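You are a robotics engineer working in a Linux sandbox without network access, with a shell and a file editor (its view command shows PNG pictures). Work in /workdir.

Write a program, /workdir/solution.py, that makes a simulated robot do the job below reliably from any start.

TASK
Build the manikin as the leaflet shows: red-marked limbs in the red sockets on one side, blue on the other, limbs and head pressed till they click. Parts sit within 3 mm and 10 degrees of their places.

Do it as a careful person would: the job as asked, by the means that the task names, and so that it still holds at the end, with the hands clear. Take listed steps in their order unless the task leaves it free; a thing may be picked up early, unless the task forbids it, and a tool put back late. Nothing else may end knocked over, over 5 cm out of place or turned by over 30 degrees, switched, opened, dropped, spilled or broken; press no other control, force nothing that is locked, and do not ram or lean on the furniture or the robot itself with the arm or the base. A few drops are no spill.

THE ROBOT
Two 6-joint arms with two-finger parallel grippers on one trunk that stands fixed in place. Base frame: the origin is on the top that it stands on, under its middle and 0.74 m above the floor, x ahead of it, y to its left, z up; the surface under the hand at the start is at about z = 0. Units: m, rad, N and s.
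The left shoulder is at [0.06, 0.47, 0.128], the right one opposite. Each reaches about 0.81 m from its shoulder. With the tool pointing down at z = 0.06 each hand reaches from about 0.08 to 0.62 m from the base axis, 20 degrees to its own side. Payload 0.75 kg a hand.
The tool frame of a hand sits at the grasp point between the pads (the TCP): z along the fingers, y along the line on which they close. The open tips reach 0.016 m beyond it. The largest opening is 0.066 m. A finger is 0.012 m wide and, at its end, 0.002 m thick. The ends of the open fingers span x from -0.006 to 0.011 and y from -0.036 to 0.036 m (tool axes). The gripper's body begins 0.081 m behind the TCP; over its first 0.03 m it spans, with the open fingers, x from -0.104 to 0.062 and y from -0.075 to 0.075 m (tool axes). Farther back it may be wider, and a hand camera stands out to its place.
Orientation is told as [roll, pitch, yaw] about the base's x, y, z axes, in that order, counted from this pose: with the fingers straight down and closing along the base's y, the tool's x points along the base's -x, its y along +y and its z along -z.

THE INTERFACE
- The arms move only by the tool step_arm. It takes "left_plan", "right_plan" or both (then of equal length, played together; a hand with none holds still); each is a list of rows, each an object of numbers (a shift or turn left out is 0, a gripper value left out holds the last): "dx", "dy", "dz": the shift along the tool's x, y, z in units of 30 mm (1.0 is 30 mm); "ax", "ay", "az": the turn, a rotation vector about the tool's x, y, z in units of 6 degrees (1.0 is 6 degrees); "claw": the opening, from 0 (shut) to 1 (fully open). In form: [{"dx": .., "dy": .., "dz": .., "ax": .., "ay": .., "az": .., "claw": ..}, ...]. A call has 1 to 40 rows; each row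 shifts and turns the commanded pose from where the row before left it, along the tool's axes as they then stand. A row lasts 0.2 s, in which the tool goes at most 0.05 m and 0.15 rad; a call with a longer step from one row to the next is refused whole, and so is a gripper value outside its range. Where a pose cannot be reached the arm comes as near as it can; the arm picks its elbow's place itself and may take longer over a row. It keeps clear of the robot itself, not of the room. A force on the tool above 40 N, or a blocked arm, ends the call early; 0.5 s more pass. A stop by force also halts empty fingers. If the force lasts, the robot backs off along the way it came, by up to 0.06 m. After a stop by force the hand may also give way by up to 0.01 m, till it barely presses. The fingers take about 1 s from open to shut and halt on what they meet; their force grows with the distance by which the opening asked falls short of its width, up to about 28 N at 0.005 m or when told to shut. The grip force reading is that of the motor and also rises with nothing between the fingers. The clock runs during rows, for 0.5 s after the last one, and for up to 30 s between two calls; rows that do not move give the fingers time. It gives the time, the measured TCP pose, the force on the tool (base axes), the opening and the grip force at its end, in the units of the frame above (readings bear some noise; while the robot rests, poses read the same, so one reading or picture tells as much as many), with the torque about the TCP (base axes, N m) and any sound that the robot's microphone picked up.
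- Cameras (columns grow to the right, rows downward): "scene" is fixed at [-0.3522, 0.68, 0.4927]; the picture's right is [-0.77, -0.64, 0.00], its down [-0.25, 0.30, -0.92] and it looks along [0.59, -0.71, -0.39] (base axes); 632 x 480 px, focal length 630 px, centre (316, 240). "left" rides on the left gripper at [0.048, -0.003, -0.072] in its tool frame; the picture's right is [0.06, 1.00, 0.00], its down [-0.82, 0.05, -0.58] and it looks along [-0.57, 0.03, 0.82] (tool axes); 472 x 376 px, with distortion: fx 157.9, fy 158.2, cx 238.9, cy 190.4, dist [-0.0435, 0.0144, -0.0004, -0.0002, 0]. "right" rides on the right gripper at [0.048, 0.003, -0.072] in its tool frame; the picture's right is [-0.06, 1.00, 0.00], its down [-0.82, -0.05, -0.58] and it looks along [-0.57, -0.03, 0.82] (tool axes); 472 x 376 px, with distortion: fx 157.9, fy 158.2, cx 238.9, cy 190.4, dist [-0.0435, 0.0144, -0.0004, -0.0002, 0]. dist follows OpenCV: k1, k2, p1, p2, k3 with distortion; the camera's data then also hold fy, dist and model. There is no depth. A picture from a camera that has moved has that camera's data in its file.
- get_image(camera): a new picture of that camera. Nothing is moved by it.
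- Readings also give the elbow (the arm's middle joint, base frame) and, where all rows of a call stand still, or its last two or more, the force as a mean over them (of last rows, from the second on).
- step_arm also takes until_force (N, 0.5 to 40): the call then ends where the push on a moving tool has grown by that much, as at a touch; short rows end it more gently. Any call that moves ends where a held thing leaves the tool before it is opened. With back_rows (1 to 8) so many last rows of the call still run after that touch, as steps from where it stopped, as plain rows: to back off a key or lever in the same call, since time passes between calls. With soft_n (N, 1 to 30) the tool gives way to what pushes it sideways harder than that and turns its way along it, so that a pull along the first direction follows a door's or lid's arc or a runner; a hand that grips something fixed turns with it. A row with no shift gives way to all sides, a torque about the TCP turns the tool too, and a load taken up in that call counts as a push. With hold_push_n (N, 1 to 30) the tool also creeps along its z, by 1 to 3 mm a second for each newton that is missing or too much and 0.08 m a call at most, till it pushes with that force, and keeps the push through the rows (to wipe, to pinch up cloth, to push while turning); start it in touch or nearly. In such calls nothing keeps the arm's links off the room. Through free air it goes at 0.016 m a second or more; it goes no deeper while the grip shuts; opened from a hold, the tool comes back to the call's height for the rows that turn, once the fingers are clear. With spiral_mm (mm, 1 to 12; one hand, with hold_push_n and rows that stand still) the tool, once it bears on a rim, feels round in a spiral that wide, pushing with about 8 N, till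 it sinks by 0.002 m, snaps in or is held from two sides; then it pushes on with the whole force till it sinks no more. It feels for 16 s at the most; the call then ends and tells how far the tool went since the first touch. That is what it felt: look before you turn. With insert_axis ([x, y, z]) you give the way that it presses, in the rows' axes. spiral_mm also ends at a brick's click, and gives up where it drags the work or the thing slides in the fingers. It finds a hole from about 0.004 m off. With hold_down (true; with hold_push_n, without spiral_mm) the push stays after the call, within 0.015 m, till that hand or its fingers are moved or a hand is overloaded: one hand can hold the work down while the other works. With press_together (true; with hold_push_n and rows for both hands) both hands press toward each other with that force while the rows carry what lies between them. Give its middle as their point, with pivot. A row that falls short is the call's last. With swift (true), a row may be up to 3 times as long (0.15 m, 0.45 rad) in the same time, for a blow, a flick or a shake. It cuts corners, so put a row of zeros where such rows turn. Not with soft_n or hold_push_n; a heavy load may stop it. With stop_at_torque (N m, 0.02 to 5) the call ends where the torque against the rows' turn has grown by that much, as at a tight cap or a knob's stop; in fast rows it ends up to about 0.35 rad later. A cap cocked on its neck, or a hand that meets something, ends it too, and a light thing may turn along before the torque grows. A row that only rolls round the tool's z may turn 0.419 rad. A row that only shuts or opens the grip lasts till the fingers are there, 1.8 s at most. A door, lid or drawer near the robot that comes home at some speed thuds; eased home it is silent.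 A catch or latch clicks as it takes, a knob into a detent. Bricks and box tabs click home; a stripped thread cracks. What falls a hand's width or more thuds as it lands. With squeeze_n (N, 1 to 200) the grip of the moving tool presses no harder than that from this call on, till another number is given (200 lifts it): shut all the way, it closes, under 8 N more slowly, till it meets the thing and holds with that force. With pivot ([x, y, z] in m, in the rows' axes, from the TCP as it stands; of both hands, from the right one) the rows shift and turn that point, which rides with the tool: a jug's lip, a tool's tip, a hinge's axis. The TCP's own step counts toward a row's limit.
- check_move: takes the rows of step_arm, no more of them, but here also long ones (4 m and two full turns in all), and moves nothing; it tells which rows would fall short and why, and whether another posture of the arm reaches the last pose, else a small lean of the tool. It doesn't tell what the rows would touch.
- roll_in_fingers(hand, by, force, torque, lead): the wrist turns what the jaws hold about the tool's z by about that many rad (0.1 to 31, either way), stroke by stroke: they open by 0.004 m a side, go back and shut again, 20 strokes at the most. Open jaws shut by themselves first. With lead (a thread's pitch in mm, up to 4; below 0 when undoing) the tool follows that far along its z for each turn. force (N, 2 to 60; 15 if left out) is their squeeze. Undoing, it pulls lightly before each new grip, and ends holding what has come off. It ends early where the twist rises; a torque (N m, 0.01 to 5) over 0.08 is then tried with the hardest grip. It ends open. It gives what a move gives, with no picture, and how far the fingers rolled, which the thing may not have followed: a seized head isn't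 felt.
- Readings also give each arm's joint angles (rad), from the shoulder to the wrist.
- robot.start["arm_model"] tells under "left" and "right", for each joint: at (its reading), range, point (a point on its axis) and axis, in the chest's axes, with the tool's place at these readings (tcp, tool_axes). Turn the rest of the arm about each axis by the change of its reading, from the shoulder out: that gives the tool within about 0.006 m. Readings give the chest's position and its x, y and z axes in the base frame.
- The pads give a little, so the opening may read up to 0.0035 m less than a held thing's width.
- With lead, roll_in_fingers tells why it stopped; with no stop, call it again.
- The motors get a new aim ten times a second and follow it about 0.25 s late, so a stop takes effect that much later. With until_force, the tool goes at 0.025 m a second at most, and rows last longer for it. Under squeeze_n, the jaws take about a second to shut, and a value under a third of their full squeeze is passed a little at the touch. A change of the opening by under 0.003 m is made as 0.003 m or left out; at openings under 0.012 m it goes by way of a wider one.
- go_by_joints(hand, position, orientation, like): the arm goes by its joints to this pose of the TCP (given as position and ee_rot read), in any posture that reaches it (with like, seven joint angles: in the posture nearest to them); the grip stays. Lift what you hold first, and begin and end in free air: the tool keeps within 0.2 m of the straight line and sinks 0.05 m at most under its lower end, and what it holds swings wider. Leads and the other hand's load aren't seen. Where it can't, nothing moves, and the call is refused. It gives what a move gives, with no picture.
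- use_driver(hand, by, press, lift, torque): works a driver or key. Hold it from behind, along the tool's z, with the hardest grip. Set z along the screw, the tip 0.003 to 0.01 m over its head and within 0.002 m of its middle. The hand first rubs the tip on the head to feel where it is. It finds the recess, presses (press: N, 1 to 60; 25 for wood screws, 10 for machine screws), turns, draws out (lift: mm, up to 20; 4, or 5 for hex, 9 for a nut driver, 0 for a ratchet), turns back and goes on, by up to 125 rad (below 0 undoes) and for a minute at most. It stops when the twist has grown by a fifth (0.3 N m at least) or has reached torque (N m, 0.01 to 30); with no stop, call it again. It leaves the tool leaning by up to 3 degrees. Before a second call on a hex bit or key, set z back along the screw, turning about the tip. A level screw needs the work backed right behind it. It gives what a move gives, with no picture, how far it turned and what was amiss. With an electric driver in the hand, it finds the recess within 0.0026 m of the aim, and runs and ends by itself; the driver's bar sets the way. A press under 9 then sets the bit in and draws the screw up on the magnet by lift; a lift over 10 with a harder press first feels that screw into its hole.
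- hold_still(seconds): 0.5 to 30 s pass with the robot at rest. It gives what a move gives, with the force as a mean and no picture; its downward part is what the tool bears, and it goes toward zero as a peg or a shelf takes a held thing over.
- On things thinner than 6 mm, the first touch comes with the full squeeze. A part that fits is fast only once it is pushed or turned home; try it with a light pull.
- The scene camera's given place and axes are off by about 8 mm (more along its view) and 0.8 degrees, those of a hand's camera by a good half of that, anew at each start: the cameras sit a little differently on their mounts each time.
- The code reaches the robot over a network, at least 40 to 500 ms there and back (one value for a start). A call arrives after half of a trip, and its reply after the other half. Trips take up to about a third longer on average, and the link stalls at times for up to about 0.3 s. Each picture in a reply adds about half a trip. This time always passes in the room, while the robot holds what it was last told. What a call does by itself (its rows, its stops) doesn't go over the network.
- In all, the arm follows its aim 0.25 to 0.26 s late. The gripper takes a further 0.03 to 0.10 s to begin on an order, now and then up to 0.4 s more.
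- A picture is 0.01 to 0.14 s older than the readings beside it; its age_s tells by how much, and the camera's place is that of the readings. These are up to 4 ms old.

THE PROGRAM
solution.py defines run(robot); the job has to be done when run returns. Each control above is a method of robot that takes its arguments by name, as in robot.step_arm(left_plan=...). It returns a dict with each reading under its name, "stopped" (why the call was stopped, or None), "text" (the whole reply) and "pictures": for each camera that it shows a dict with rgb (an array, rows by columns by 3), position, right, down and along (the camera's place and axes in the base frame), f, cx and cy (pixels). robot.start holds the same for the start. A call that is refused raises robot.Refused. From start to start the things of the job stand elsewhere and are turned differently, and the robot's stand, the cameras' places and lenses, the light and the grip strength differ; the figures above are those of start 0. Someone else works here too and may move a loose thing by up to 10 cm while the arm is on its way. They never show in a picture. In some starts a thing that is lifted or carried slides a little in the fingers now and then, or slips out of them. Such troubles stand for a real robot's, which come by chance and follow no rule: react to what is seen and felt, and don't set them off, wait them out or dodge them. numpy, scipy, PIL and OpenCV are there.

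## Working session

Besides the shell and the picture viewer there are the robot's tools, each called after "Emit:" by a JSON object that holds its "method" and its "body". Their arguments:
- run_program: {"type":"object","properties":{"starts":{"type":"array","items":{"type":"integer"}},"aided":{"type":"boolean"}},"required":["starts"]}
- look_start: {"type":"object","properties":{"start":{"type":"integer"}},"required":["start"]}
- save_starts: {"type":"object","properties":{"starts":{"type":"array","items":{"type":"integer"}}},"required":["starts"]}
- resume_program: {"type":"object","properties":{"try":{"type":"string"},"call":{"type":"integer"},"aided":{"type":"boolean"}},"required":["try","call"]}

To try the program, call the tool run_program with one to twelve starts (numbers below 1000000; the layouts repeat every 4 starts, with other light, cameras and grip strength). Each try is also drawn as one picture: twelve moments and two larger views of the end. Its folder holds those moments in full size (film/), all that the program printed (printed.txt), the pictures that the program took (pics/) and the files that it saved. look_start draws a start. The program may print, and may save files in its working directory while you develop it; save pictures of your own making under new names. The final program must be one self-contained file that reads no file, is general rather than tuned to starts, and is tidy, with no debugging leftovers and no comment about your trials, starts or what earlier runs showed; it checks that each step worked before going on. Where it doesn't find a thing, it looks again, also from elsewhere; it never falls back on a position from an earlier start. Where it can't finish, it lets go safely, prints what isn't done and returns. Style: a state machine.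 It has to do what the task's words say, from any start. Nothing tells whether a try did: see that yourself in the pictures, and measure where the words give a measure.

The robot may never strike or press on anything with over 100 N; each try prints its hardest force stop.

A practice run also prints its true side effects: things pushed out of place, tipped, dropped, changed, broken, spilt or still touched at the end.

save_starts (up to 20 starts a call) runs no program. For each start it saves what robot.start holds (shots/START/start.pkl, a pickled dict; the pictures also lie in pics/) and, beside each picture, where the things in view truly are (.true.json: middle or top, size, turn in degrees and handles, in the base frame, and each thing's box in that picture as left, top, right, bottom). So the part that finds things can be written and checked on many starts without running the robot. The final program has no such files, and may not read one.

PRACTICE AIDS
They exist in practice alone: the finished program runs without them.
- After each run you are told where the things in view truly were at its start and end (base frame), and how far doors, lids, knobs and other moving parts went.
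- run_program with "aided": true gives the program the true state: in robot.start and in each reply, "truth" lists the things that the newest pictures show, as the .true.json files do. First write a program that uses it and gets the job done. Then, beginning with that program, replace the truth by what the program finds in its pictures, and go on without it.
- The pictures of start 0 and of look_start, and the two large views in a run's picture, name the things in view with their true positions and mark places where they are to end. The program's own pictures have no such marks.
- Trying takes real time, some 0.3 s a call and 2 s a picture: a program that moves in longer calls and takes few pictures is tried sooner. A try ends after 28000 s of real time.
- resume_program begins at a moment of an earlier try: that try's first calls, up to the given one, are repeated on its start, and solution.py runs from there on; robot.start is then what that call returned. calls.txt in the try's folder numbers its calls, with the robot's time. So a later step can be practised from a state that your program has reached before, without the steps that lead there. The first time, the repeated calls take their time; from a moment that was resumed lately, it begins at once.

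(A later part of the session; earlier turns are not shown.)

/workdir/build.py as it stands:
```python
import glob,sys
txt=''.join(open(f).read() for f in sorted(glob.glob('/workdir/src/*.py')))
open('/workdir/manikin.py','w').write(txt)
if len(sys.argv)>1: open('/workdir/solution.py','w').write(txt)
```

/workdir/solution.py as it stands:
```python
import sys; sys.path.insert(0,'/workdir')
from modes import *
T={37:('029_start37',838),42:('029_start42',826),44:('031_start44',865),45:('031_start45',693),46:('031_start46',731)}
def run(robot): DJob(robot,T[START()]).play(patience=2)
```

```bash
cd /workdir && rm -rf src_039 && cp -r src src_039 && cat src/27_find.py src/35_plan.py
```

```text
# ---------------------------------------------------------------- finding things on the table

CELL = 0.005
FIELD = np.array([(-0.2, -0.5, CELL), (0.68, 0.5, 0.16)])       # corners of the space that is searched
FOUND = 0.2     # how well a thing has to fit to count as found
ROUND, REVERSIBLE = ("waist", "neck", "head"), ("waist", "neck")
ANY_YAW = np.arange(0, 360, 8)
YAWS = {"leaflet": np.arange(-140, -39, 2), "pelvis": np.arange(-180, 0, 8), **dict.fromkeys(ROUND, np.zeros(1))}


def measure_cast(views):
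    """The tint of one camera's views, from the colour of the table."""
    points = np.mgrid[0:0.4:0.01, -0.35:0.35:0.01, 0:1].reshape(3, -1).T
    logs = []
    for view in views:
        x, y = np.round(view.project(points[view.contains(points)])).astype(int).T
        logs.append(np.log(view.rgb[y, x][free_pixels(view, view.fingers)[y, x] > 0] + 10.0))
    colours = -np.diff(np.vstack(logs))
    return np.median(colours[colours[:, 0] < np.quantile(colours[:, 0], 0.8)], 0) - TABLE_COLOUR


def has_moved(thing, view, scene):
    """Whether the table shows where the foot of a thing should be."""
    solid = max(thing.solids, key=lambda solid: solid.volume)
    points = solid.surface(0.004)
    points = points[apply(thing.pose, points)[:, 2] < 0.025]
    points = points[::1 + len(points) // 300]
    outward = unit((points @ solid.planes[:, :3].T + solid.planes[:, 3] > -0.001) @ solid.planes[:, :3])
    points = apply(thing.pose, points - 0.005 * outward)
    points = points[view.contains(points) & (norm(points - view.pose[:3, 3]) < 0.6)]
    points = points[unhidden(view.pose[:3, 3], points, scene + hand_things(view.tool, view.opening) + view.other_arm)]
    table = likeness(view, "table") * free_pixels(view, view.fingers, 10)
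    return len(points) > 30 and sample(table, view.project(points)[None]).mean() > 0.06


def agreement(views, points, known=()):
    """For a 2-D array of points, the share of the views in which each looks wooden, red and blue.

    Where known things show, a view says little.
    """
    total = np.zeros((*points.shape[:2], 4), np.float32)
    for view in views:
        wooden = np.max([likeness(view, material) for material in ("wood", "holder", "base")], 0)
        layers = np.dstack([wooden, likeness(view, "red"), likeness(view, "blue"), np.ones_like(wooden)])
        layers[free_pixels(view, known, 1) == 0] = (0.04, 0, 0, 0.08)
        layers *= free_pixels(view, view.fingers)[..., None]
        for rows in (slice(first, first + 16) for first in range(0, len(points), 16)):
            local = apply(inv(view.pose), points[rows]).astype(np.float32)
            weights = np.maximum(unit(local)[..., 2:] - 0.3, 0) / norm(local)[..., None] ** 2
            total[rows] += cv2.remap(layers, view.pixels(local).astype(np.float32), None, cv2.INTER_LINEAR) * weights
    return total[..., :3] / (total[..., 3:] + 1.5)


def marks_merit(thing, views):
    """From -1 to 1, how much more the coloured marks of a thing show their own colour than the other."""
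    merits = [sign * np.subtract(*agreement(views, apply(thing.pose, [0.8 * solid.vertices + 0.2 * solid.middle]))[0, :, 1:].T).mean()
              for solid in thing.solids for sign, colour in ((1, "red"), (-1, "blue")) if solid.material == colour]
    return np.mean(merits) if merits else 0.0


def probes(thing):
    """Points in and around a thing, the first of them low and deep; for each a layer of the field, its value and a weight."""
    corners = apply(thing.pose, thing.corners)
    low, high = np.maximum(corners.min(0) - 0.012, (-1, -1, CELL)), np.minimum(corners.max(0) + 0.012, (1, 1, FIELD[1, 2] - CELL))
    strength = 0.94
    if thing.name == "leaflet":     # paper looks half like wood, and only its lower front is seen from all round
        high, strength = np.minimum(high, (1, -0.07, 0.015)), 0.75
    points = np.random.default_rng(0).uniform(low, high, (4000, 3))
    points = points[np.abs(thing.distance(points)) < 0.015][:300]
    points = points[np.argsort(thing.distance(points) + 0.2 * points[:, 2])]
    eyes = (low + high) / 2 + loft([(0.45, 0.1), (0.35, 0.3)], sides=7) - (0, 0.3 * (strength < 0.9), 0)
    covered = strength * np.mean([~unhidden(eye, 2 * points - eye, [thing]) for eye in eyes], 0)
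    groups = [(points, np.zeros(len(points), int), covered, np.full(len(points), 1 / len(points) / covered.var()))]
    groups += [(apply(thing.pose, [solid.middle]), [layer], [1.0], [0.1]) for solid in thing.solids
               for layer, colour in ((1, "red"), (2, "blue")) if solid.material == colour]
    return [np.concatenate(column) for column in zip(*groups)]


def attitudes(thing):
    """Poses in which a fallen part may lie on the table or on something low; a limb may also lean."""
    centre = np.average([solid.vertices.mean(0) for solid in thing.solids], 0, [solid.volume for solid in thing.solids])
    fine, coarse = sphere(2000), sphere(200)
    if thing.name in ROUND:
        fine = np.c_[norm(fine[:, :2]), np.zeros(len(fine)), fine[:, 2]]
    heights, rough = (((centre - thing.corners) @ ups.T).max(0) for ups in (fine, coarse))
    rests = [(up, z) for up, height in zip(fine, heights) for z in (0, 0.02)
             if height <= heights[fine @ up > 0.94].min() and (up[2] > -0.5 or thing.name not in REVERSIBLE)]
    if thing.name in JOINTS:
        rests += [(up, 0) for up in coarse[rough < heights.min() + 0.02]]
    return [pose(UP * (z - (thing.corners @ up).min()), towards(up).T) for up, z in rests]


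class Field:
    """What the views agree on, cell by cell."""

    def __init__(self, views, known=()):
        self.views, self.scene = views, []
        self.points = np.stack(np.meshgrid(*[np.arange(low, high, CELL) for low, high in FIELD.T], indexing="ij"), -1, dtype=np.float32)
        self.values = agreement(views, self.points.reshape(len(self.points), -1, 3), known).reshape(self.points.shape)
        for thing in known:
            self.claim(thing)

    def claim(self, thing):
        """Leaves what a thing fills out of later searches."""
        for points, values in zip(self.points, self.values):
            cells = (values[..., 0] > 0.25) & (norm(points - apply(thing.pose, thing.middle)) < thing.radius + 0.01)
            if cells.any():
                values[cells] *= (thing.distance(points[cells]) > 0.005)[:, None]
        self.scene.append(thing)

    def guesses(self, thing, yaws):
        """Poses that suit a thing that is shifted and turned on the table, each with its misfit; the best come first."""
        points, layers, values, weights = probes(thing)
        anchor = points[0] * FLAT
        cells = np.argwhere(self.values[:, :, round(points[0, 2] / CELL) - 1, 0] > 0.55 * values[0])
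        strides = np.array(self.values.strides) // self.values.itemsize
        offsets = [np.round((points - anchor) @ rot(UP * yaw).T / CELL - UP).astype(int) @ strides[:3] + layers for yaw in yaws]
        misfits = np.array([np.concatenate([(self.values.take(some[:, None] + offset, mode="clip") - values) ** 2 @ weights
                                            for some in np.array_split(cells @ strides[:2], 20)]) for offset in offsets])
        turns = np.array([rot(UP * yaw) @ (apply(thing.pose, thing.middle) - anchor) for yaw in yaws])
        middles = FIELD[0, :2] + CELL * cells + turns[:, None, :2]
        while misfits.min(initial=np.inf) < np.inf:
            turn, cell = np.unravel_index(misfits.argmin(), misfits.shape)
            yield misfits[turn, cell], flat_pose(*(FIELD[0, :2] + CELL * cells[cell]), 0, yaws[turn]) @ pose(-anchor) @ thing.pose
            misfits[(norm(middles - middles[turn, cell]) < 0.03) & (np.cos(yaws - yaws[turn]) > -0.3)[:, None]] = np.inf

    def views_of(self, thing):
        """The nearest views that show a thing."""
        middle = apply(thing.pose, [thing.middle])
        views = [view for view in self.views
                 if view.contains(middle, 15)[0] and unhidden(view.pose[:3, 3], middle, view.fingers + self.scene)[0]]
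        return sorted(views, key=lambda view: norm(view.pose[:3, 3] - middle[0]))[:8]

    def best_fit(self, thing, poses, spread):
        best = Fit(thing.pose, 0.0, 0)
        for where in poses:
            views = self.views_of(thing.at(where))
            found = fit([(thing.at(where), spread, thing.middle)], views, self.scene, (2, 1, 0.8))[0]
            found = found._replace(score=found.score + 0.2 * marks_merit(thing.at(found.pose), views))
            best = max(best, found, key=lambda fit: fit.score)
        return best

    def find(self, thing, before):
        """The best fit of a thing that stands upright: where it was before, or clearly better anywhere else on the table."""
        guesses = [where for _, where in islice(self.guesses(thing, YAWS.get(thing.name, ANY_YAW) * DEG), 4)]
        anew, again = (self.best_fit(thing, poses, spread_of(3, 0.7, 0.01, 5)) for poses in (guesses, [before]))
        return anew if anew.score > max(again.score + 0.04, FOUND) or again.score <= FOUND else again

    def find_fallen(self, thing, seats):
        """The best fit of a part that may lie anyhow, or have dropped into one of its seats."""
        spread = spread_of(3, 3, 5, 5) if thing.name in JOINTS else spread_of(3, 1, 2, 5)
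        guesses = [guess for T in attitudes(thing) for guess in islice(self.guesses(thing.at(T), ANY_YAW * DEG), 3)]
        poses = [where for _, where in sorted(guesses, key=lambda guess: guess[0])[:24]]
        leans = [pose(), *(pose(rotation=rot(axis)) for axis in loft([(0, 0.2)], sides=6))]
        best = self.best_fit(thing, poses + [seat @ lean for seat, lean in product(seats, leans)], spread)
        middle = pose(thing.middle)
        rolls = [best.pose @ middle @ flat_pose(0, 0, 0, roll) @ inv(middle) for roll in np.arange(0, 360, 30) * DEG]
        return best if thing.name in ROUND else self.best_fit(thing, rolls, spread)


# ---------------------------------------------------------------- keeping clear

LINK_RADII = (0.075, 0.06, 0.04, 0.04)      # pedestal, upper arm, forearm, wrist
PEDESTAL_RADIUS = 0.12      # low down, the robot refuses to bring a hand nearer to its pedestal's axis
SWEEP = np.array([0.6, 0.6, 0.5, 0.25, 0.25, 0.12])       # how far each joint swings the hand, in m a radian
WIDE = 0.04     # clearances are not told beyond this
ROOMY = 0.015   # room enough for an arm on its way
AMPLE = 0.01    # room enough for fingers that are placed with care


def link_ends(rig, q):
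    tool, points, _ = rig.true.forward(q)
    return tool, np.array([points[1] * FLAT, points[1], points[2], points[4], tool[:3, 3] - 0.15 * tool[:3, 2]])


def arm_things(rig, q, opening):
    """A whole arm as things that are in the way."""
    tool, ends = link_ends(rig, q)
    links = [Solid(np.vstack([ball(a, radius), ball(b, radius)])[::5], "robot")
             for a, b, radius in zip(ends, ends[1:], LINK_RADII)]
    return hand_things(tool, opening) + [Thing("camera", HAND_CAMERA, tool, 0.012), Thing("arm", links, pose(), 0.02)]


class Room:
    """The space that one arm has, with its fingers at some opening and perhaps a load (posed in the tool's frame)."""

    def __init__(self, rig, things):
        self.rig, self.hand, self.opening = rig, [], 0.0
        self.points = np.vstack([apply(thing.pose, thing.skin()) for thing in things])
        self.tree = cKDTree(self.points)

    def having(self, opening, load=None):
        room, opening = copy(self), min(opening, FULL_OPENING)
        room.hand = [(T, solid, 0.0) for T in finger_poses(opening) for solid in FINGER]
        room.hand += [(pose(), solid, 0.003) for solid in PALM + HAND_CAMERA]
        room.hand += [(load.pose, solid, 0.0) for solid in load.solids] if load else []
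        room.opening = opening
        return room

    def hand_clearance(self, tool, extra=()):
        near = self.points[self.tree.query_ball_point(apply(tool, (0, 0, -0.04)), 0.17 + WIDE, return_sorted=False)]
        least = WIDE
        for T, solid, pad in self.hand:
            T = tool @ T
            offsets = near - apply(T, solid.middle)
            close = near[np.einsum("ij,ij->i", offsets, offsets) < (solid.radius + pad + least) ** 2]
            height = (solid.vertices @ T[2, :3]).min() + T[2, 3] - pad
            least = min(least, 4 * height, height + 0.006)      # the table is where it is thought to be
            if len(close):
                least = min(least, solid.distance((close - T[:3, 3]) @ T[:3, :3]).min() - pad)
            for centres, radius in extra:
                local = (centres - T[:3, 3]) @ T[:3, :3]
                if solid.distance(local).min() - radius < least:
                    least = min(least, norm(solid.surface(0.012)[:, None] - local).min() - radius - pad)
        return least

    def clearance(self, q):
        tool, ends = link_ends(self.rig, q)
        balls = [np.linspace(a, b, n) for a, b, n in zip(ends, ends[1:], (3, 7, 9, 3))]
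        least = min(norm(balls[3][:, None] - balls[i]).min() - LINK_RADII[i] - LINK_RADII[3] for i in (0, 1))
        least = min(least, norm((ends[3] - ends[1])[:2]) - 0.08)     # over its own shoulder the wrist is hard to steer
        for centres, radius in zip(balls[1:], LINK_RADII[1:]):
            distance = self.tree.query(centres, distance_upper_bound=radius + WIDE + 0.01)[0]
            least = min(least, distance.min() - radius - 0.008, centres[:, 2].min() - radius - 0.008)
        for (_, y, z), radius in ((tool[:3, 3], 0.04), (apply(tool, (0, 0, -0.11)), 0.11)):     # furniture stands beside the table
            least = min(least, max(0.57 - abs(y), z - 0.15) - radius)
        if norm(tool[:3, 3]) < 0.22:        # the robot refuses to bring its fingers near its trunk, as it reckons them
            for finger in hand_things(self.rig.chain.forward(q)[0], self.opening)[:2]:
                least = min(least, 2 * (norm(apply(finger.pose, finger.skin())[:, :2]).min() - 0.064))
        return min(least, self.hand_clearance(tool, [(balls[0][:2], PEDESTAL_RADIUS), *zip(balls[:2], LINK_RADII)]))

    def porch(self, q):
        """The joint readings with the most room that a short straight way from these leads to, without getting tighter."""
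        tool, here = self.rig.tool(q), self.clearance(q)
        side, back, best = tool[:3, 1], -tool[:3, 2], (here, q)
        directions = [UP, back, UP + back, back * FLAT, UP + side, UP - side] + list(loft([(0.1, 1)], sides=8)) * int(here < 0)
        for direction in unit(directions) if here < ROOMY else []:
            step = q
            for distance in np.arange(0.01, 0.085, 0.01):
                step = self.rig.solve(shifted(tool, distance * direction), step)
                room = -1 if step is None else self.clearance(step)
                if room < here - 0.001:
                    break
                best = max(best, (min(room, ROOMY + 0.004) - 0.02 * distance, step), key=lambda entry: entry[0])
        return best[1]

    def reach(self, start, goal, margin):
        """How much of the straight way between two joint readings keeps the margin, as a share."""
        length, share, good = max(np.abs(goal - start) @ SWEEP, 1e-6), 0.0, 0.0
        while True:
            q = start + share * (goal - start)
            spare = self.clearance(q) - margin(q)
            if spare < 0 or share == 1:
                return good if spare < 0 else 1.0
            good, share = share, min(1.0, share + (1.5 * spare + 0.008) / length)

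    def margin(self, start, goal, most):
        """How much room a way has to keep at some joint readings; near its ends it can't have much more than they have."""
        ends = [(q, self.clearance(q) - 0.001) for q in (start, goal)]
        return lambda q: min(most, *(least + 0.05 * np.abs(q - end) @ SWEEP for end, least in ends))

    def route(self, start, goal, seed=0):
        """Corners of a free way between two joint readings, or None; two random trees grow till they meet."""
        margin = self.margin(start, goal, ROOMY)
        if self.reach(start, goal, margin) == 1:
            return [start, goal]
        random = np.random.default_rng(seed)
        trees = [[[start]], [[goal]]]

        def grow(tree, towards):
            way = min(tree, key=lambda way: np.abs(way[-1] - towards) @ SWEEP)
            share = self.reach(way[-1], towards, margin)
            tree.append(way + [way[-1] + share * (towards - way[-1])])
            return share

        for turn in range(240):
            this, that = trees[turn % 2], trees[1 - turn % 2]
            towards = start + random.random() * (goal - start) + random.normal(size=6) * (0.25 + turn / 300)
            if grow(this, np.clip(towards + (0, -0.25, -0.1, 0, 0, 0), *self.rig.limits.T)) > 0 and grow(that, this[-1][-1]) == 1:
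                way, corners = trees[0][-1] + trees[1][-1][-2::-1], [start]
                while len(way) > 1:
                    far = next(i for i in range(len(way) - 1, 0, -1) if i == 1 or self.reach(way[0], way[i], margin) == 1)
                    way = way[far:]
                    corners.append(way[0])
                return corners
        return None

    def peak(self, corners):
        """How high the tool gets on a way."""
        return max(self.rig.tool(q)[2, 3] for a, b in zip(corners, corners[1:]) for q in np.linspace(a, b, 4))

    def lowered(self, corners):
        """The way with its corners drawn in and down."""
        corners, random, margin = list(corners), np.random.default_rng(0), self.margin(corners[0], corners[-1], 1.6 * ROOMY)

        def cost(way):
            return self.peak(way) + 0.2 * (np.abs(np.diff(way, axis=0)) @ SWEEP).sum()

        for _, i in product(range(80), range(1, len(corners) - 1)):
            before, corner, after = corners[i - 1:i + 2]
            drawn = corner + random.uniform(0, 0.4) * (before + random.random() * (after - before) - corner)
            drawn = np.clip(drawn + 0.08 * random.normal(size=6), *self.rig.limits.T)
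            if cost([before, drawn, after]) < cost([before, corner, after]):
                if all(self.reach(end, drawn, margin) == 1 for end in (before, after)):
                    corners[i] = drawn
        return corners

    def low_route(self, start, goal):
        """A route from which a load would not fall far, or None."""
        ways = []
        for seed in range(4):
            corners = self.route(start, goal, seed)
            ways += [self.lowered(corners)] if corners else []
            if not ways or self.peak(ways[-1]) < self.peak([start, goal]) + 0.08:
                break
        return min(ways, key=self.peak, default=None)
```

```bash
cd /workdir && grep -n '#\|"""' src/10_geometry.py src/15_shapes.py src/20_camera.py | cut -d: -f3- | cut -c1-170
```

```text
"""Builds the manikin in the leaflet's order: legs, pelvis, waist, chest, neck, head, arms.
"""
    """A step that did not work."""
# ---------------------------------------------------------------- geometry
    """T shifted by step[:3] and turned in its place by step[3:], in the outer frame."""
    """The step that nudges B onto A."""
    """Tool axes with the fingers swung from straight down towards a heading."""
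    """The shortest turn from straight up to a direction."""
    """Directions that are spread evenly."""
    """Kinematics of one arm, in the base frame."""
        """The chain with these angles added to all readings, and moved as a whole."""
        """The tool's pose, and a point on each joint's axis with that axis."""
        """Joint angles near q that reach the target, or None."""
        """The joint readings, made to agree with the finer reading of the tool's pose."""
        """Roughly the joint angles that reach the target with the elbow up, for both ways of the wrist."""
# ---------------------------------------------------------------- convex solids
    """A convex body of one material."""
        """A lower bound of the distance of each point; below zero inside."""
        """Points on the outline seen from the eye, an angle of spacing apart, with outward normals."""
        """How far each unit ray from the eye runs till it enters; infinite if it misses."""
        """Points that cover the surface."""
    """Vertices of a stack of ellipses, each given as (z, radius) or (z, x radius, y radius)."""
    """Vertices of a stack of rectangles, each given as (z, half length in x, half length in y)."""
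    """Vertices of a loft along the line from start to end; a ring's z is its share of that line."""
# ---------------------------------------------------------------- pictures and calibration
# How far a rig may be from what is told: each joint's zero, the camera on its mount, and the arm's foot on the table.
    """An arm with its camera: what the readings say, and how the truth differs from that."""
        self.limits[2, 0] = 0.45        # the elbow stays bent
        self.cast = np.zeros(2)         # the tint of the light and the camera
        """The joint readings at which the tool truly is at the target, or None; no joint goes farther past a limit."""
        """How the camera's pose changes with the errors."""
    """One picture of a hand camera."""
        self.tools = {}     # where each hand was
        self.then = {}      # for things in a hand, what takes them back to where they were
        """Pixel places of points given in the camera's frame."""
        """Directions of pixels in the camera's frame."""
    """1 where none of the things shows, nor anything within so many pixels of them."""
    """Index pairs of features that look alike and whose rays, given in the base frame, miss each other by less than an angle."""
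    """Sightings of points that show in several views: view index, point index, pixel, ray."""
    """Finds the rigs' errors from features that show in several views; tells whether enough of them agree."""
    """Bundle adjustment, forgiving misses of ever fewer pixels; gives the number of sightings that fit."""
```

```bash
cd /workdir && export OMP_NUM_THREADS=1 && python build.py x && python -c "import solution" && cp solution.py solution_v2.py && md5sum solution.py && diff solution_v1.py solution_v2.py | grep -c '^[<>]'
```

```text
ee73b9a407c4a519e272fb75d0472cea  solution.py
48
```

Emit:
{"method": "run_program", "body": {"starts": [60,61,62,63,64,65,66,67,68,69,70,71]}}

```text
start 60: the program ran to its end; ended at 3118 s after 1510 calls; force stops 0; side effects: none; picture: runs/040_start60/film.png
truly, at the start (base frame, m): manikin stand middle [0.22, 0.08, 0.149], turned -89.0 degrees; manikin pelvis middle [0.131, -0.045, 0.016], turned -117.0 degrees; manikin chest middle [0.04, 0.226, 0.029], turned -58.0 degrees; manikin neck middle [0.156, -0.145, 0.008], turned -112.0 degrees; straight manikin leg middle [0.27, 0.218, 0.084], turned -85.0 degrees; bent manikin leg middle [0.244, -0.094, 0.084], turned -91.0 degrees; raised manikin arm middle [0.261, 0.333, 0.15], turned -85.0 degrees; hanging manikin arm middle [0.235, -0.216, 0.07], turned -91.0 degrees; manikin head middle [0.047, -0.185, 0.02], turned -123.0 degrees; leaflet middle [0.485, 0.155, 0.133], turned -88.0 degrees; limb holder middle [0.242, -0.151, 0.053], turned -91.0 degrees; limb holder middle [0.268, 0.263, 0.053], turned -85.0 degrees
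truly, at the end (base frame, m): manikin stand middle [0.218, 0.081, 0.149], turned -90.0 degrees; manikin pelvis middle [0.218, 0.081, 0.177], turned -92.0 degrees; manikin waist ball middle [0.218, 0.08, 0.202], turned -44.0 degrees; manikin chest middle [0.218, 0.08, 0.24], turned -91.0 degrees; manikin neck middle [0.218, 0.081, 0.277], turned -164.0 degrees; straight manikin leg middle [0.212, 0.1, 0.084], turned -90.0 degrees; bent manikin leg middle [0.208, 0.055, 0.084], turned -91.0 degrees; raised manikin arm middle [0.219, 0.142, 0.3], turned -90.0 degrees; hanging manikin arm middle [0.212, 0.021, 0.22], turned -89.0 degrees; manikin head middle [0.218, 0.081, 0.304], turned 69.0 degrees; limb holder middle [0.268, 0.263, 0.053], turned -84.0 degrees; ink pad middle [0.065, -0.72, 0.147], turned -90.0 degrees; leaflet middle [0.485, 0.155, 0.133], turned -88.0 degrees
Trouble: the right hand has missed the blue arm
Trouble: the blue arm does not stand as it seemed to
Trouble: the right hand has missed the blue arm

start 61: the program ran to its end; ended at 1970 s after 1015 calls; force stops 0; side effects: none; picture: runs/040_start61/film.png
truly, at the start (base frame, m): manikin stand middle [0.299, 0.053, 0.149], turned -72.0 degrees; manikin pelvis middle [0.15, 0.027, 0.016], turned -83.0 degrees; manikin chest middle [0.039, 0.165, 0.029], turned -53.0 degrees; manikin neck middle [0.131, -0.047, 0.008], turned -103.0 degrees; straight manikin leg middle [0.332, 0.247, 0.084], turned -69.0 degrees; bent manikin leg middle [0.338, -0.088, 0.084], turned -121.0 degrees; raised manikin arm middle [0.293, 0.356, 0.15], turned -69.0 degrees; hanging manikin arm middle [0.267, -0.188, 0.07], turned -121.0 degrees; manikin head middle [0.048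, -0.128, 0.02], turned -117.0 degrees; limb holder middle [0.306, -0.135, 0.053], turned -121.0 degrees; leaflet middle [0.532, 0.031, 0.133], turned -88.0 degrees; limb holder middle [0.318, 0.29, 0.053], turned -69.0 degrees
truly, at the end (base frame, m): manikin stand middle [0.299, 0.052, 0.149], turned -72.0 degrees; manikin pelvis middle [0.299, 0.051, 0.177], turned -73.0 degrees; manikin waist ball middle [0.299, 0.051, 0.202], turned -7.0 degrees; manikin chest middle [0.299, 0.051, 0.24], turned -71.0 degrees; manikin neck middle [0.299, 0.052, 0.277], turned -22.0 degrees; straight manikin leg middle [0.287, 0.068, 0.084], turned -72.0 degrees; bent manikin leg middle [0.297, 0.024, 0.084], turned -73.0 degrees; raised manikin arm middle [0.279, 0.11, 0.3], turned -71.0 degrees; hanging manikin arm middle [0.313, -0.007, 0.22], turned -71.0 degrees; manikin head middle [0.299, 0.052, 0.304], turned 101.0 degrees; limb holder middle [0.318, 0.29, 0.053], turned -69.0 degrees; ink pad middle [0.065, -0.72, 0.147], turned -90.0 degrees

start 62: the program ran to its end; ended at 1262 s after 729 calls; force stops 0; side effects: none; picture: runs/040_start62/film.png
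truly, at the start (base frame, m): manikin stand middle [0.24, -0.018, 0.149], turned -97.0 degrees; manikin pelvis middle [0.111, -0.026, 0.016], turned -107.0 degrees; manikin waist ball middle [0.105, 0.062, 0.009], turned -103.0 degrees; manikin chest middle [0.016, 0.186, 0.029], turned -102.0 degrees; manikin neck middle [0.025, -0.164, 0.008], turned -94.0 degrees; straight manikin leg middle [0.206, 0.203, 0.084], turned -107.0 degrees; bent manikin leg middle [0.232, -0.179, 0.084], turned -103.0 degrees; raised manikin arm middle [0.242, 0.313, 0.15], turned -107.0 degrees; hanging manikin arm middle [0.197, -0.297, 0.07], turned -103.0 degrees; manikin head middle [0.032, -0.23, 0.02], turned -91.0 degrees; limb holder middle [0.218, -0.235, 0.053], turned -103.0 degrees; limb holder middle [0.222, 0.245, 0.053], turned -107.0 degrees
truly, at the end (base frame, m): manikin stand middle [0.241, -0.019, 0.149], turned -97.0 degrees; manikin pelvis middle [0.241, -0.019, 0.177], turned -98.0 degrees; manikin waist ball middle [0.24, -0.019, 0.202], turned -40.0 degrees; manikin chest middle [0.241, -0.018, 0.24], turned -97.0 degrees; manikin neck middle [0.241, -0.018, 0.277], turned 82.0 degrees; straight manikin leg middle [0.237, 0.001, 0.084], turned -98.0 degrees; bent manikin leg middle [0.227, -0.043, 0.084], turned -97.0 degrees; raised manikin arm middle [0.248, 0.043, 0.299], turned -97.0 degrees; hanging manikin arm middle [0.228, -0.077, 0.22], turned -96.0 degrees; manikin head middle [0.24, -0.018, 0.304], turned 87.0 degrees; limb holder middle [0.222, 0.245, 0.053], turned -107.0 degrees; limb holder middle [0.217, -0.235, 0.053], turned -103.0 degrees

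start 63: the simulator could not run this start; take another

start 64: the program ran to its end; ended at 2317 s after 1059 calls; force stops 0; side effects: none; picture: runs/040_start64/film.png
truly, at the start (base frame, m): manikin stand middle [0.22, 0.08, 0.149], turned -89.0 degrees; manikin pelvis middle [0.131, -0.045, 0.016], turned -117.0 degrees; manikin waist ball middle [0.079, 0.071, 0.009], turned -81.0 degrees; manikin chest middle [0.04, 0.226, 0.029], turned -58.0 degrees; manikin neck middle [0.156, -0.145, 0.008], turned -112.0 degrees; straight manikin leg middle [0.27, 0.218, 0.084], turned -85.0 degrees; bent manikin leg middle [0.244, -0.094, 0.084], turned -91.0 degrees; raised manikin arm middle [0.261, 0.333, 0.15], turned -85.0 degrees; hanging manikin arm middle [0.235, -0.216, 0.07], turned -91.0 degrees; manikin head middle [0.047, -0.185, 0.02], turned -123.0 degrees; leaflet middle [0.485, 0.155, 0.133], turned -88.0 degrees; limb holder middle [0.268, 0.263, 0.053], turned -85.0 degrees; limb holder middle [0.242, -0.151, 0.053], turned -91.0 degrees
truly, at the end (base frame, m): manikin stand middle [0.221, 0.079, 0.149], turned -90.0 degrees; manikin pelvis middle [0.221, 0.079, 0.177], turned -89.0 degrees; manikin waist ball middle [0.221, 0.079, 0.202], turned -55.0 degrees; manikin chest middle [0.221, 0.079, 0.24], turned -90.0 degrees; manikin neck middle [0.221, 0.079, 0.277], turned -164.0 degrees; straight manikin leg middle [0.215, 0.098, 0.084], turned -91.0 degrees; bent manikin leg middle [0.211, 0.054, 0.084], turned -89.0 degrees; raised manikin arm middle [0.221, 0.141, 0.3], turned -90.0 degrees; hanging manikin arm middle [0.216, 0.02, 0.22], turned -88.0 degrees; manikin head middle [0.221, 0.079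, 0.304], turned 89.0 degrees; limb holder middle [0.269, 0.264, 0.053], turned -84.0 degrees; ink pad middle [0.065, -0.72, 0.147], turned -90.0 degrees; leaflet middle [0.485, 0.155, 0.133], turned -88.0 degrees

start 65: the program ran to its end; ended at 1556 s after 869 calls; force stops 0; side effects: none; picture: runs/040_start65/film.png
truly, at the start (base frame, m): manikin stand middle [0.299, 0.053, 0.149], turned -72.0 degrees; manikin pelvis middle [0.15, 0.027, 0.016], turned -83.0 degrees; manikin chest middle [0.039, 0.165, 0.029], turned -53.0 degrees; manikin neck middle [0.131, -0.047, 0.008], turned -103.0 degrees; straight manikin leg middle [0.332, 0.247, 0.084], turned -69.0 degrees; bent manikin leg middle [0.338, -0.088, 0.084], turned -121.0 degrees; raised manikin arm middle [0.293, 0.356, 0.15], turned -69.0 degrees; hanging manikin arm middle [0.267, -0.188, 0.07], turned -121.0 degrees; manikin head middle [0.048, -0.128, 0.02], turned -117.0 degrees; leaflet middle [0.532, 0.031, 0.133], turned -88.0 degrees; limb holder middle [0.306, -0.135, 0.053], turned -121.0 degrees; limb holder middle [0.318, 0.29, 0.053], turned -69.0 degrees
truly, at the end (base frame, m): manikin stand middle [0.299, 0.052, 0.149], turned -72.0 degrees; manikin pelvis middle [0.298, 0.052, 0.177], turned -72.0 degrees; manikin waist ball middle [0.299, 0.052, 0.202], turned 16.0 degrees; manikin chest middle [0.299, 0.052, 0.24], turned -72.0 degrees; manikin neck middle [0.299, 0.052, 0.277], turned -50.0 degrees; straight manikin leg middle [0.287, 0.069, 0.084], turned -73.0 degrees; bent manikin leg middle [0.297, 0.025, 0.084], turned -73.0 degrees; raised manikin arm middle [0.279, 0.112, 0.299], turned -73.0 degrees; hanging manikin arm middle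 [0.312, -0.006, 0.22], turned -71.0 degrees; manikin head middle [0.299, 0.052, 0.304], turned 104.0 degrees; limb holder middle [0.318, 0.291, 0.053], turned -69.0 degrees

start 66: the program ran to its end; ended at 1940 s after 826 calls; force stops 0; side effects: none; picture: runs/040_start66/film.png
truly, at the start (base frame, m): manikin stand middle [0.24, -0.018, 0.149], turned -97.0 degrees; manikin pelvis middle [0.111, -0.026, 0.016], turned -107.0 degrees; manikin waist ball middle [0.105, 0.062, 0.009], turned -103.0 degrees; manikin chest middle [0.016, 0.186, 0.029], turned -102.0 degrees; manikin neck middle [0.025, -0.164, 0.008], turned -94.0 degrees; straight manikin leg middle [0.206, 0.203, 0.084], turned -107.0 degrees; bent manikin leg middle [0.232, -0.179, 0.084], turned -103.0 degrees; raised manikin arm middle [0.242, 0.313, 0.15], turned -107.0 degrees; hanging manikin arm middle [0.197, -0.297, 0.07], turned -103.0 degrees; manikin head middle [0.032, -0.23, 0.02], turned -91.0 degrees; limb holder middle [0.218, -0.235, 0.053], turned -103.0 degrees; limb holder middle [0.222, 0.245, 0.053], turned -107.0 degrees
truly, at the end (base frame, m): manikin stand middle [0.24, -0.018, 0.149], turned -97.0 degrees; manikin pelvis middle [0.24, -0.018, 0.177], turned -103.0 degrees; manikin waist ball middle [0.24, -0.018, 0.202], turned -147.0 degrees; manikin chest middle [0.241, -0.018, 0.24], turned -98.0 degrees; manikin neck middle [0.24, -0.017, 0.277], turned 58.0 degrees; straight manikin leg middle [0.237, 0.002, 0.084], turned -98.0 degrees; bent manikin leg middle [0.227, -0.042, 0.084], turned -98.0 degrees; raised manikin arm middle [0.249, 0.044, 0.299], turned -98.0 degrees; hanging manikin arm middle [0.226, -0.076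, 0.22], turned -98.0 degrees; manikin head middle [0.24, -0.018, 0.304], turned 8.0 degrees; limb holder middle [0.221, 0.245, 0.053], turned -107.0 degrees; limb holder middle [0.218, -0.234, 0.053], turned -104.0 degrees
Trouble: the waist does not stand as it seemed to

start 67: the program ran to its end; ended at 1738 s after 779 calls; force stops 0; side effects: none; picture: runs/040_start67/film.png
truly, at the start (base frame, m): manikin stand middle [0.282, 0.024, 0.149], turned -93.0 degrees; manikin pelvis middle [0.166, -0.008, 0.016], turned -77.0 degrees; manikin waist ball middle [0.108, 0.078, 0.009], turned -115.0 degrees; manikin chest middle [0.154, 0.269, 0.029], turned -79.0 degrees; manikin neck middle [0.164, -0.104, 0.008], turned -115.0 degrees; straight manikin leg middle [0.316, 0.171, 0.084], turned -56.0 degrees; bent manikin leg middle [0.287, -0.147, 0.084], turned -114.0 degrees; raised manikin arm middle [0.254, 0.268, 0.15], turned -56.0 degrees; hanging manikin arm middle [0.231, -0.256, 0.07], turned -114.0 degrees; manikin head middle [0.152, -0.272, 0.02], turned -74.0 degrees; leaflet middle [0.509, 0.065, 0.133], turned -87.0 degrees; limb holder middle [0.293, 0.209, 0.053], turned -56.0 degrees; limb holder middle [0.262, -0.198, 0.053], turned -114.0 degrees
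truly, at the end (base frame, m): manikin stand middle [0.282, 0.024, 0.149], turned -93.0 degrees; manikin pelvis middle [0.282, 0.025, 0.177], turned -90.0 degrees; manikin waist ball middle [0.282, 0.025, 0.202], turned -30.0 degrees; manikin chest middle [0.282, 0.024, 0.24], turned -92.0 degrees; manikin neck middle [0.281, 0.025, 0.277], turned -172.0 degrees; straight manikin leg middle [0.277, 0.044, 0.084], turned -93.0 degrees; bent manikin leg middle [0.27, 0.0, 0.084], turned -93.0 degrees; raised manikin arm middle [0.283, 0.086, 0.3], turned -92.0 degrees; hanging manikin arm middle [0.274, -0.035, 0.22], turned -91.0 degrees; manikin head middle [0.282, 0.025, 0.304], turned 73.0 degrees; ink pad middle [0.065, -0.72, 0.147], turned -90.0 degrees; limb holder middle [0.293, 0.209, 0.053], turned -56.0 degrees; limb holder middle [0.262, -0.2, 0.053], turned -113.0 degrees

start 68: the program ran to its end; ended at 2434 s after 1177 calls; force stops 0; side effects: none; picture: runs/040_start68/film.png
truly, at the start (base frame, m): manikin stand middle [0.22, 0.08, 0.149], turned -89.0 degrees; manikin pelvis middle [0.131, -0.045, 0.016], turned -117.0 degrees; manikin chest middle [0.04, 0.226, 0.029], turned -58.0 degrees; manikin neck middle [0.156, -0.145, 0.008], turned -112.0 degrees; straight manikin leg middle [0.27, 0.218, 0.084], turned -85.0 degrees; bent manikin leg middle [0.244, -0.094, 0.084], turned -91.0 degrees; raised manikin arm middle [0.261, 0.333, 0.15], turned -85.0 degrees; hanging manikin arm middle [0.235, -0.216, 0.07], turned -91.0 degrees; manikin head middle [0.047, -0.185, 0.02], turned -123.0 degrees; leaflet middle [0.485, 0.155, 0.133], turned -88.0 degrees; limb holder middle [0.242, -0.151, 0.053], turned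 -91.0 degrees; limb holder middle [0.268, 0.263, 0.053], turned -85.0 degrees
truly, at the end (base frame, m): manikin stand middle [0.22, 0.08, 0.149], turned -89.0 degrees; manikin pelvis middle [0.22, 0.081, 0.177], turned -89.0 degrees; manikin waist ball middle [0.221, 0.081, 0.202], turned -53.0 degrees; manikin chest middle [0.22, 0.08, 0.24], turned -88.0 degrees; manikin neck middle [0.22, 0.081, 0.277], turned -69.0 degrees; straight manikin leg middle [0.214, 0.099, 0.084], turned -90.0 degrees; bent manikin leg middle [0.21, 0.055, 0.084], turned -89.0 degrees; raised manikin arm middle [0.218, 0.142, 0.3], turned -88.0 degrees; hanging manikin arm middle [0.217, 0.021, 0.22], turned -87.0 degrees; manikin head middle [0.22, 0.081, 0.304], turned 88.0 degrees; limb holder middle [0.268, 0.263, 0.053], turned -84.0 degrees; ink pad middle [0.065, -0.72, 0.147], turned -90.0 degrees; leaflet middle [0.485, 0.155, 0.133], turned -88.0 degrees

start 69: the program ran to its end; ended at 1863 s after 868 calls; force stops 0; side effects: none; picture: runs/040_start69/film.png
truly, at the start (base frame, m): manikin stand middle [0.299, 0.053, 0.149], turned -72.0 degrees; manikin pelvis middle [0.15, 0.027, 0.016], turned -83.0 degrees; manikin waist ball middle [0.071, 0.064, 0.009], turned -104.0 degrees; manikin chest middle [0.039, 0.165, 0.029], turned -53.0 degrees; manikin neck middle [0.131, -0.047, 0.008], turned -103.0 degrees; straight manikin leg middle [0.332, 0.247, 0.084], turned -69.0 degrees; bent manikin leg middle [0.338, -0.088, 0.084], turned -121.0 degrees; raised manikin arm middle [0.293, 0.356, 0.15], turned -69.0 degrees; hanging manikin arm middle [0.267, -0.188, 0.07], turned -121.0 degrees; manikin head middle [0.048, -0.128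, 0.02], turned -117.0 degrees; limb holder middle [0.306, -0.135, 0.053], turned -121.0 degrees; leaflet middle [0.532, 0.031, 0.133], turned -88.0 degrees; limb holder middle [0.318, 0.29, 0.053], turned -69.0 degrees
truly, at the end (base frame, m): manikin stand middle [0.299, 0.051, 0.149], turned -73.0 degrees; manikin pelvis middle [0.3, 0.051, 0.177], turned -74.0 degrees; manikin waist ball middle [0.3, 0.051, 0.202], turned 2.0 degrees; manikin chest middle [0.299, 0.051, 0.24], turned -72.0 degrees; manikin neck middle [0.299, 0.051, 0.277], turned 29.0 degrees; straight manikin leg middle [0.288, 0.067, 0.084], turned -74.0 degrees; bent manikin leg middle [0.297, 0.023, 0.084], turned -74.0 degrees; raised manikin arm middle [0.28, 0.11, 0.3], turned -72.0 degrees; hanging manikin arm middle [0.312, -0.007, 0.22], turned -73.0 degrees; manikin head middle [0.299, 0.051, 0.304], turned 98.0 degrees; limb holder middle [0.318, 0.291, 0.053], turned -69.0 degrees; ink pad middle [0.065, -0.72, 0.147], turned -90.0 degrees

start 70: the simulator could not run this start; take another

start 71: the simulator could not run this start; take another
```

```bash
cd /workdir && md5sum solution.py && ls -d runs/040_* && for d in runs/040_*; do echo "== $d $(ls $d | tr '\n' ' ')"; cat $d/printed.txt 2>/dev/null; done; ls runs/040_start60/pics | wc -l; ls runs/040_start60/pics | head -8; free -g | head -2; df -h /workdir | tail -1
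```

```text
ee73b9a407c4a519e272fb75d0472cea  solution.py
runs/040_start60
runs/040_start61
runs/040_start62
runs/040_start63
runs/040_start64
runs/040_start65
runs/040_start66
runs/040_start67
runs/040_start68
runs/040_start69
runs/040_start70
runs/040_start71
== runs/040_start60 calls.txt film film.png pics printed.txt solution.py 
Trouble: the right hand has missed the blue arm
Trouble: the blue arm does not stand as it seemed to
Trouble: the right hand has missed the blue arm
== runs/040_start61 calls.txt film film.png pics printed.txt solution.py 
== runs/040_start62 calls.txt film film.png pics printed.txt solution.py 
== runs/040_start63 pics printed.txt solution.py 
== runs/040_start64 calls.txt film film.png pics printed.txt solution.py 
== runs/040_start65 calls.txt film film.png pics printed.txt solution.py 
== runs/040_start66 calls.txt film film.png pics printed.txt solution.py 
Trouble: the waist does not stand as it seemed to
== runs/040_start67 calls.txt film film.png pics printed.txt solution.py 
== runs/040_start68 calls.txt film film.png pics printed.txt solution.py 
== runs/040_start69 calls.txt film film.png pics printed.txt solution.py 
== runs/040_start70 pics printed.txt solution.py 
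Trouble: the neck does not stand as it seemed to
== runs/040_start71 pics printed.txt solution.py 
Trouble: the waist has slipped out of the fingers
914
000_left.json
000_left.png
000_right.json
000_right.png
000_scene.json
000_scene.png
010_left.json
010_left.png
               total        used        free      shared  buff/cache   available
Mem:               3           0           3           0           0           3
/dev/vda        252G   18G   64G  22% /
```

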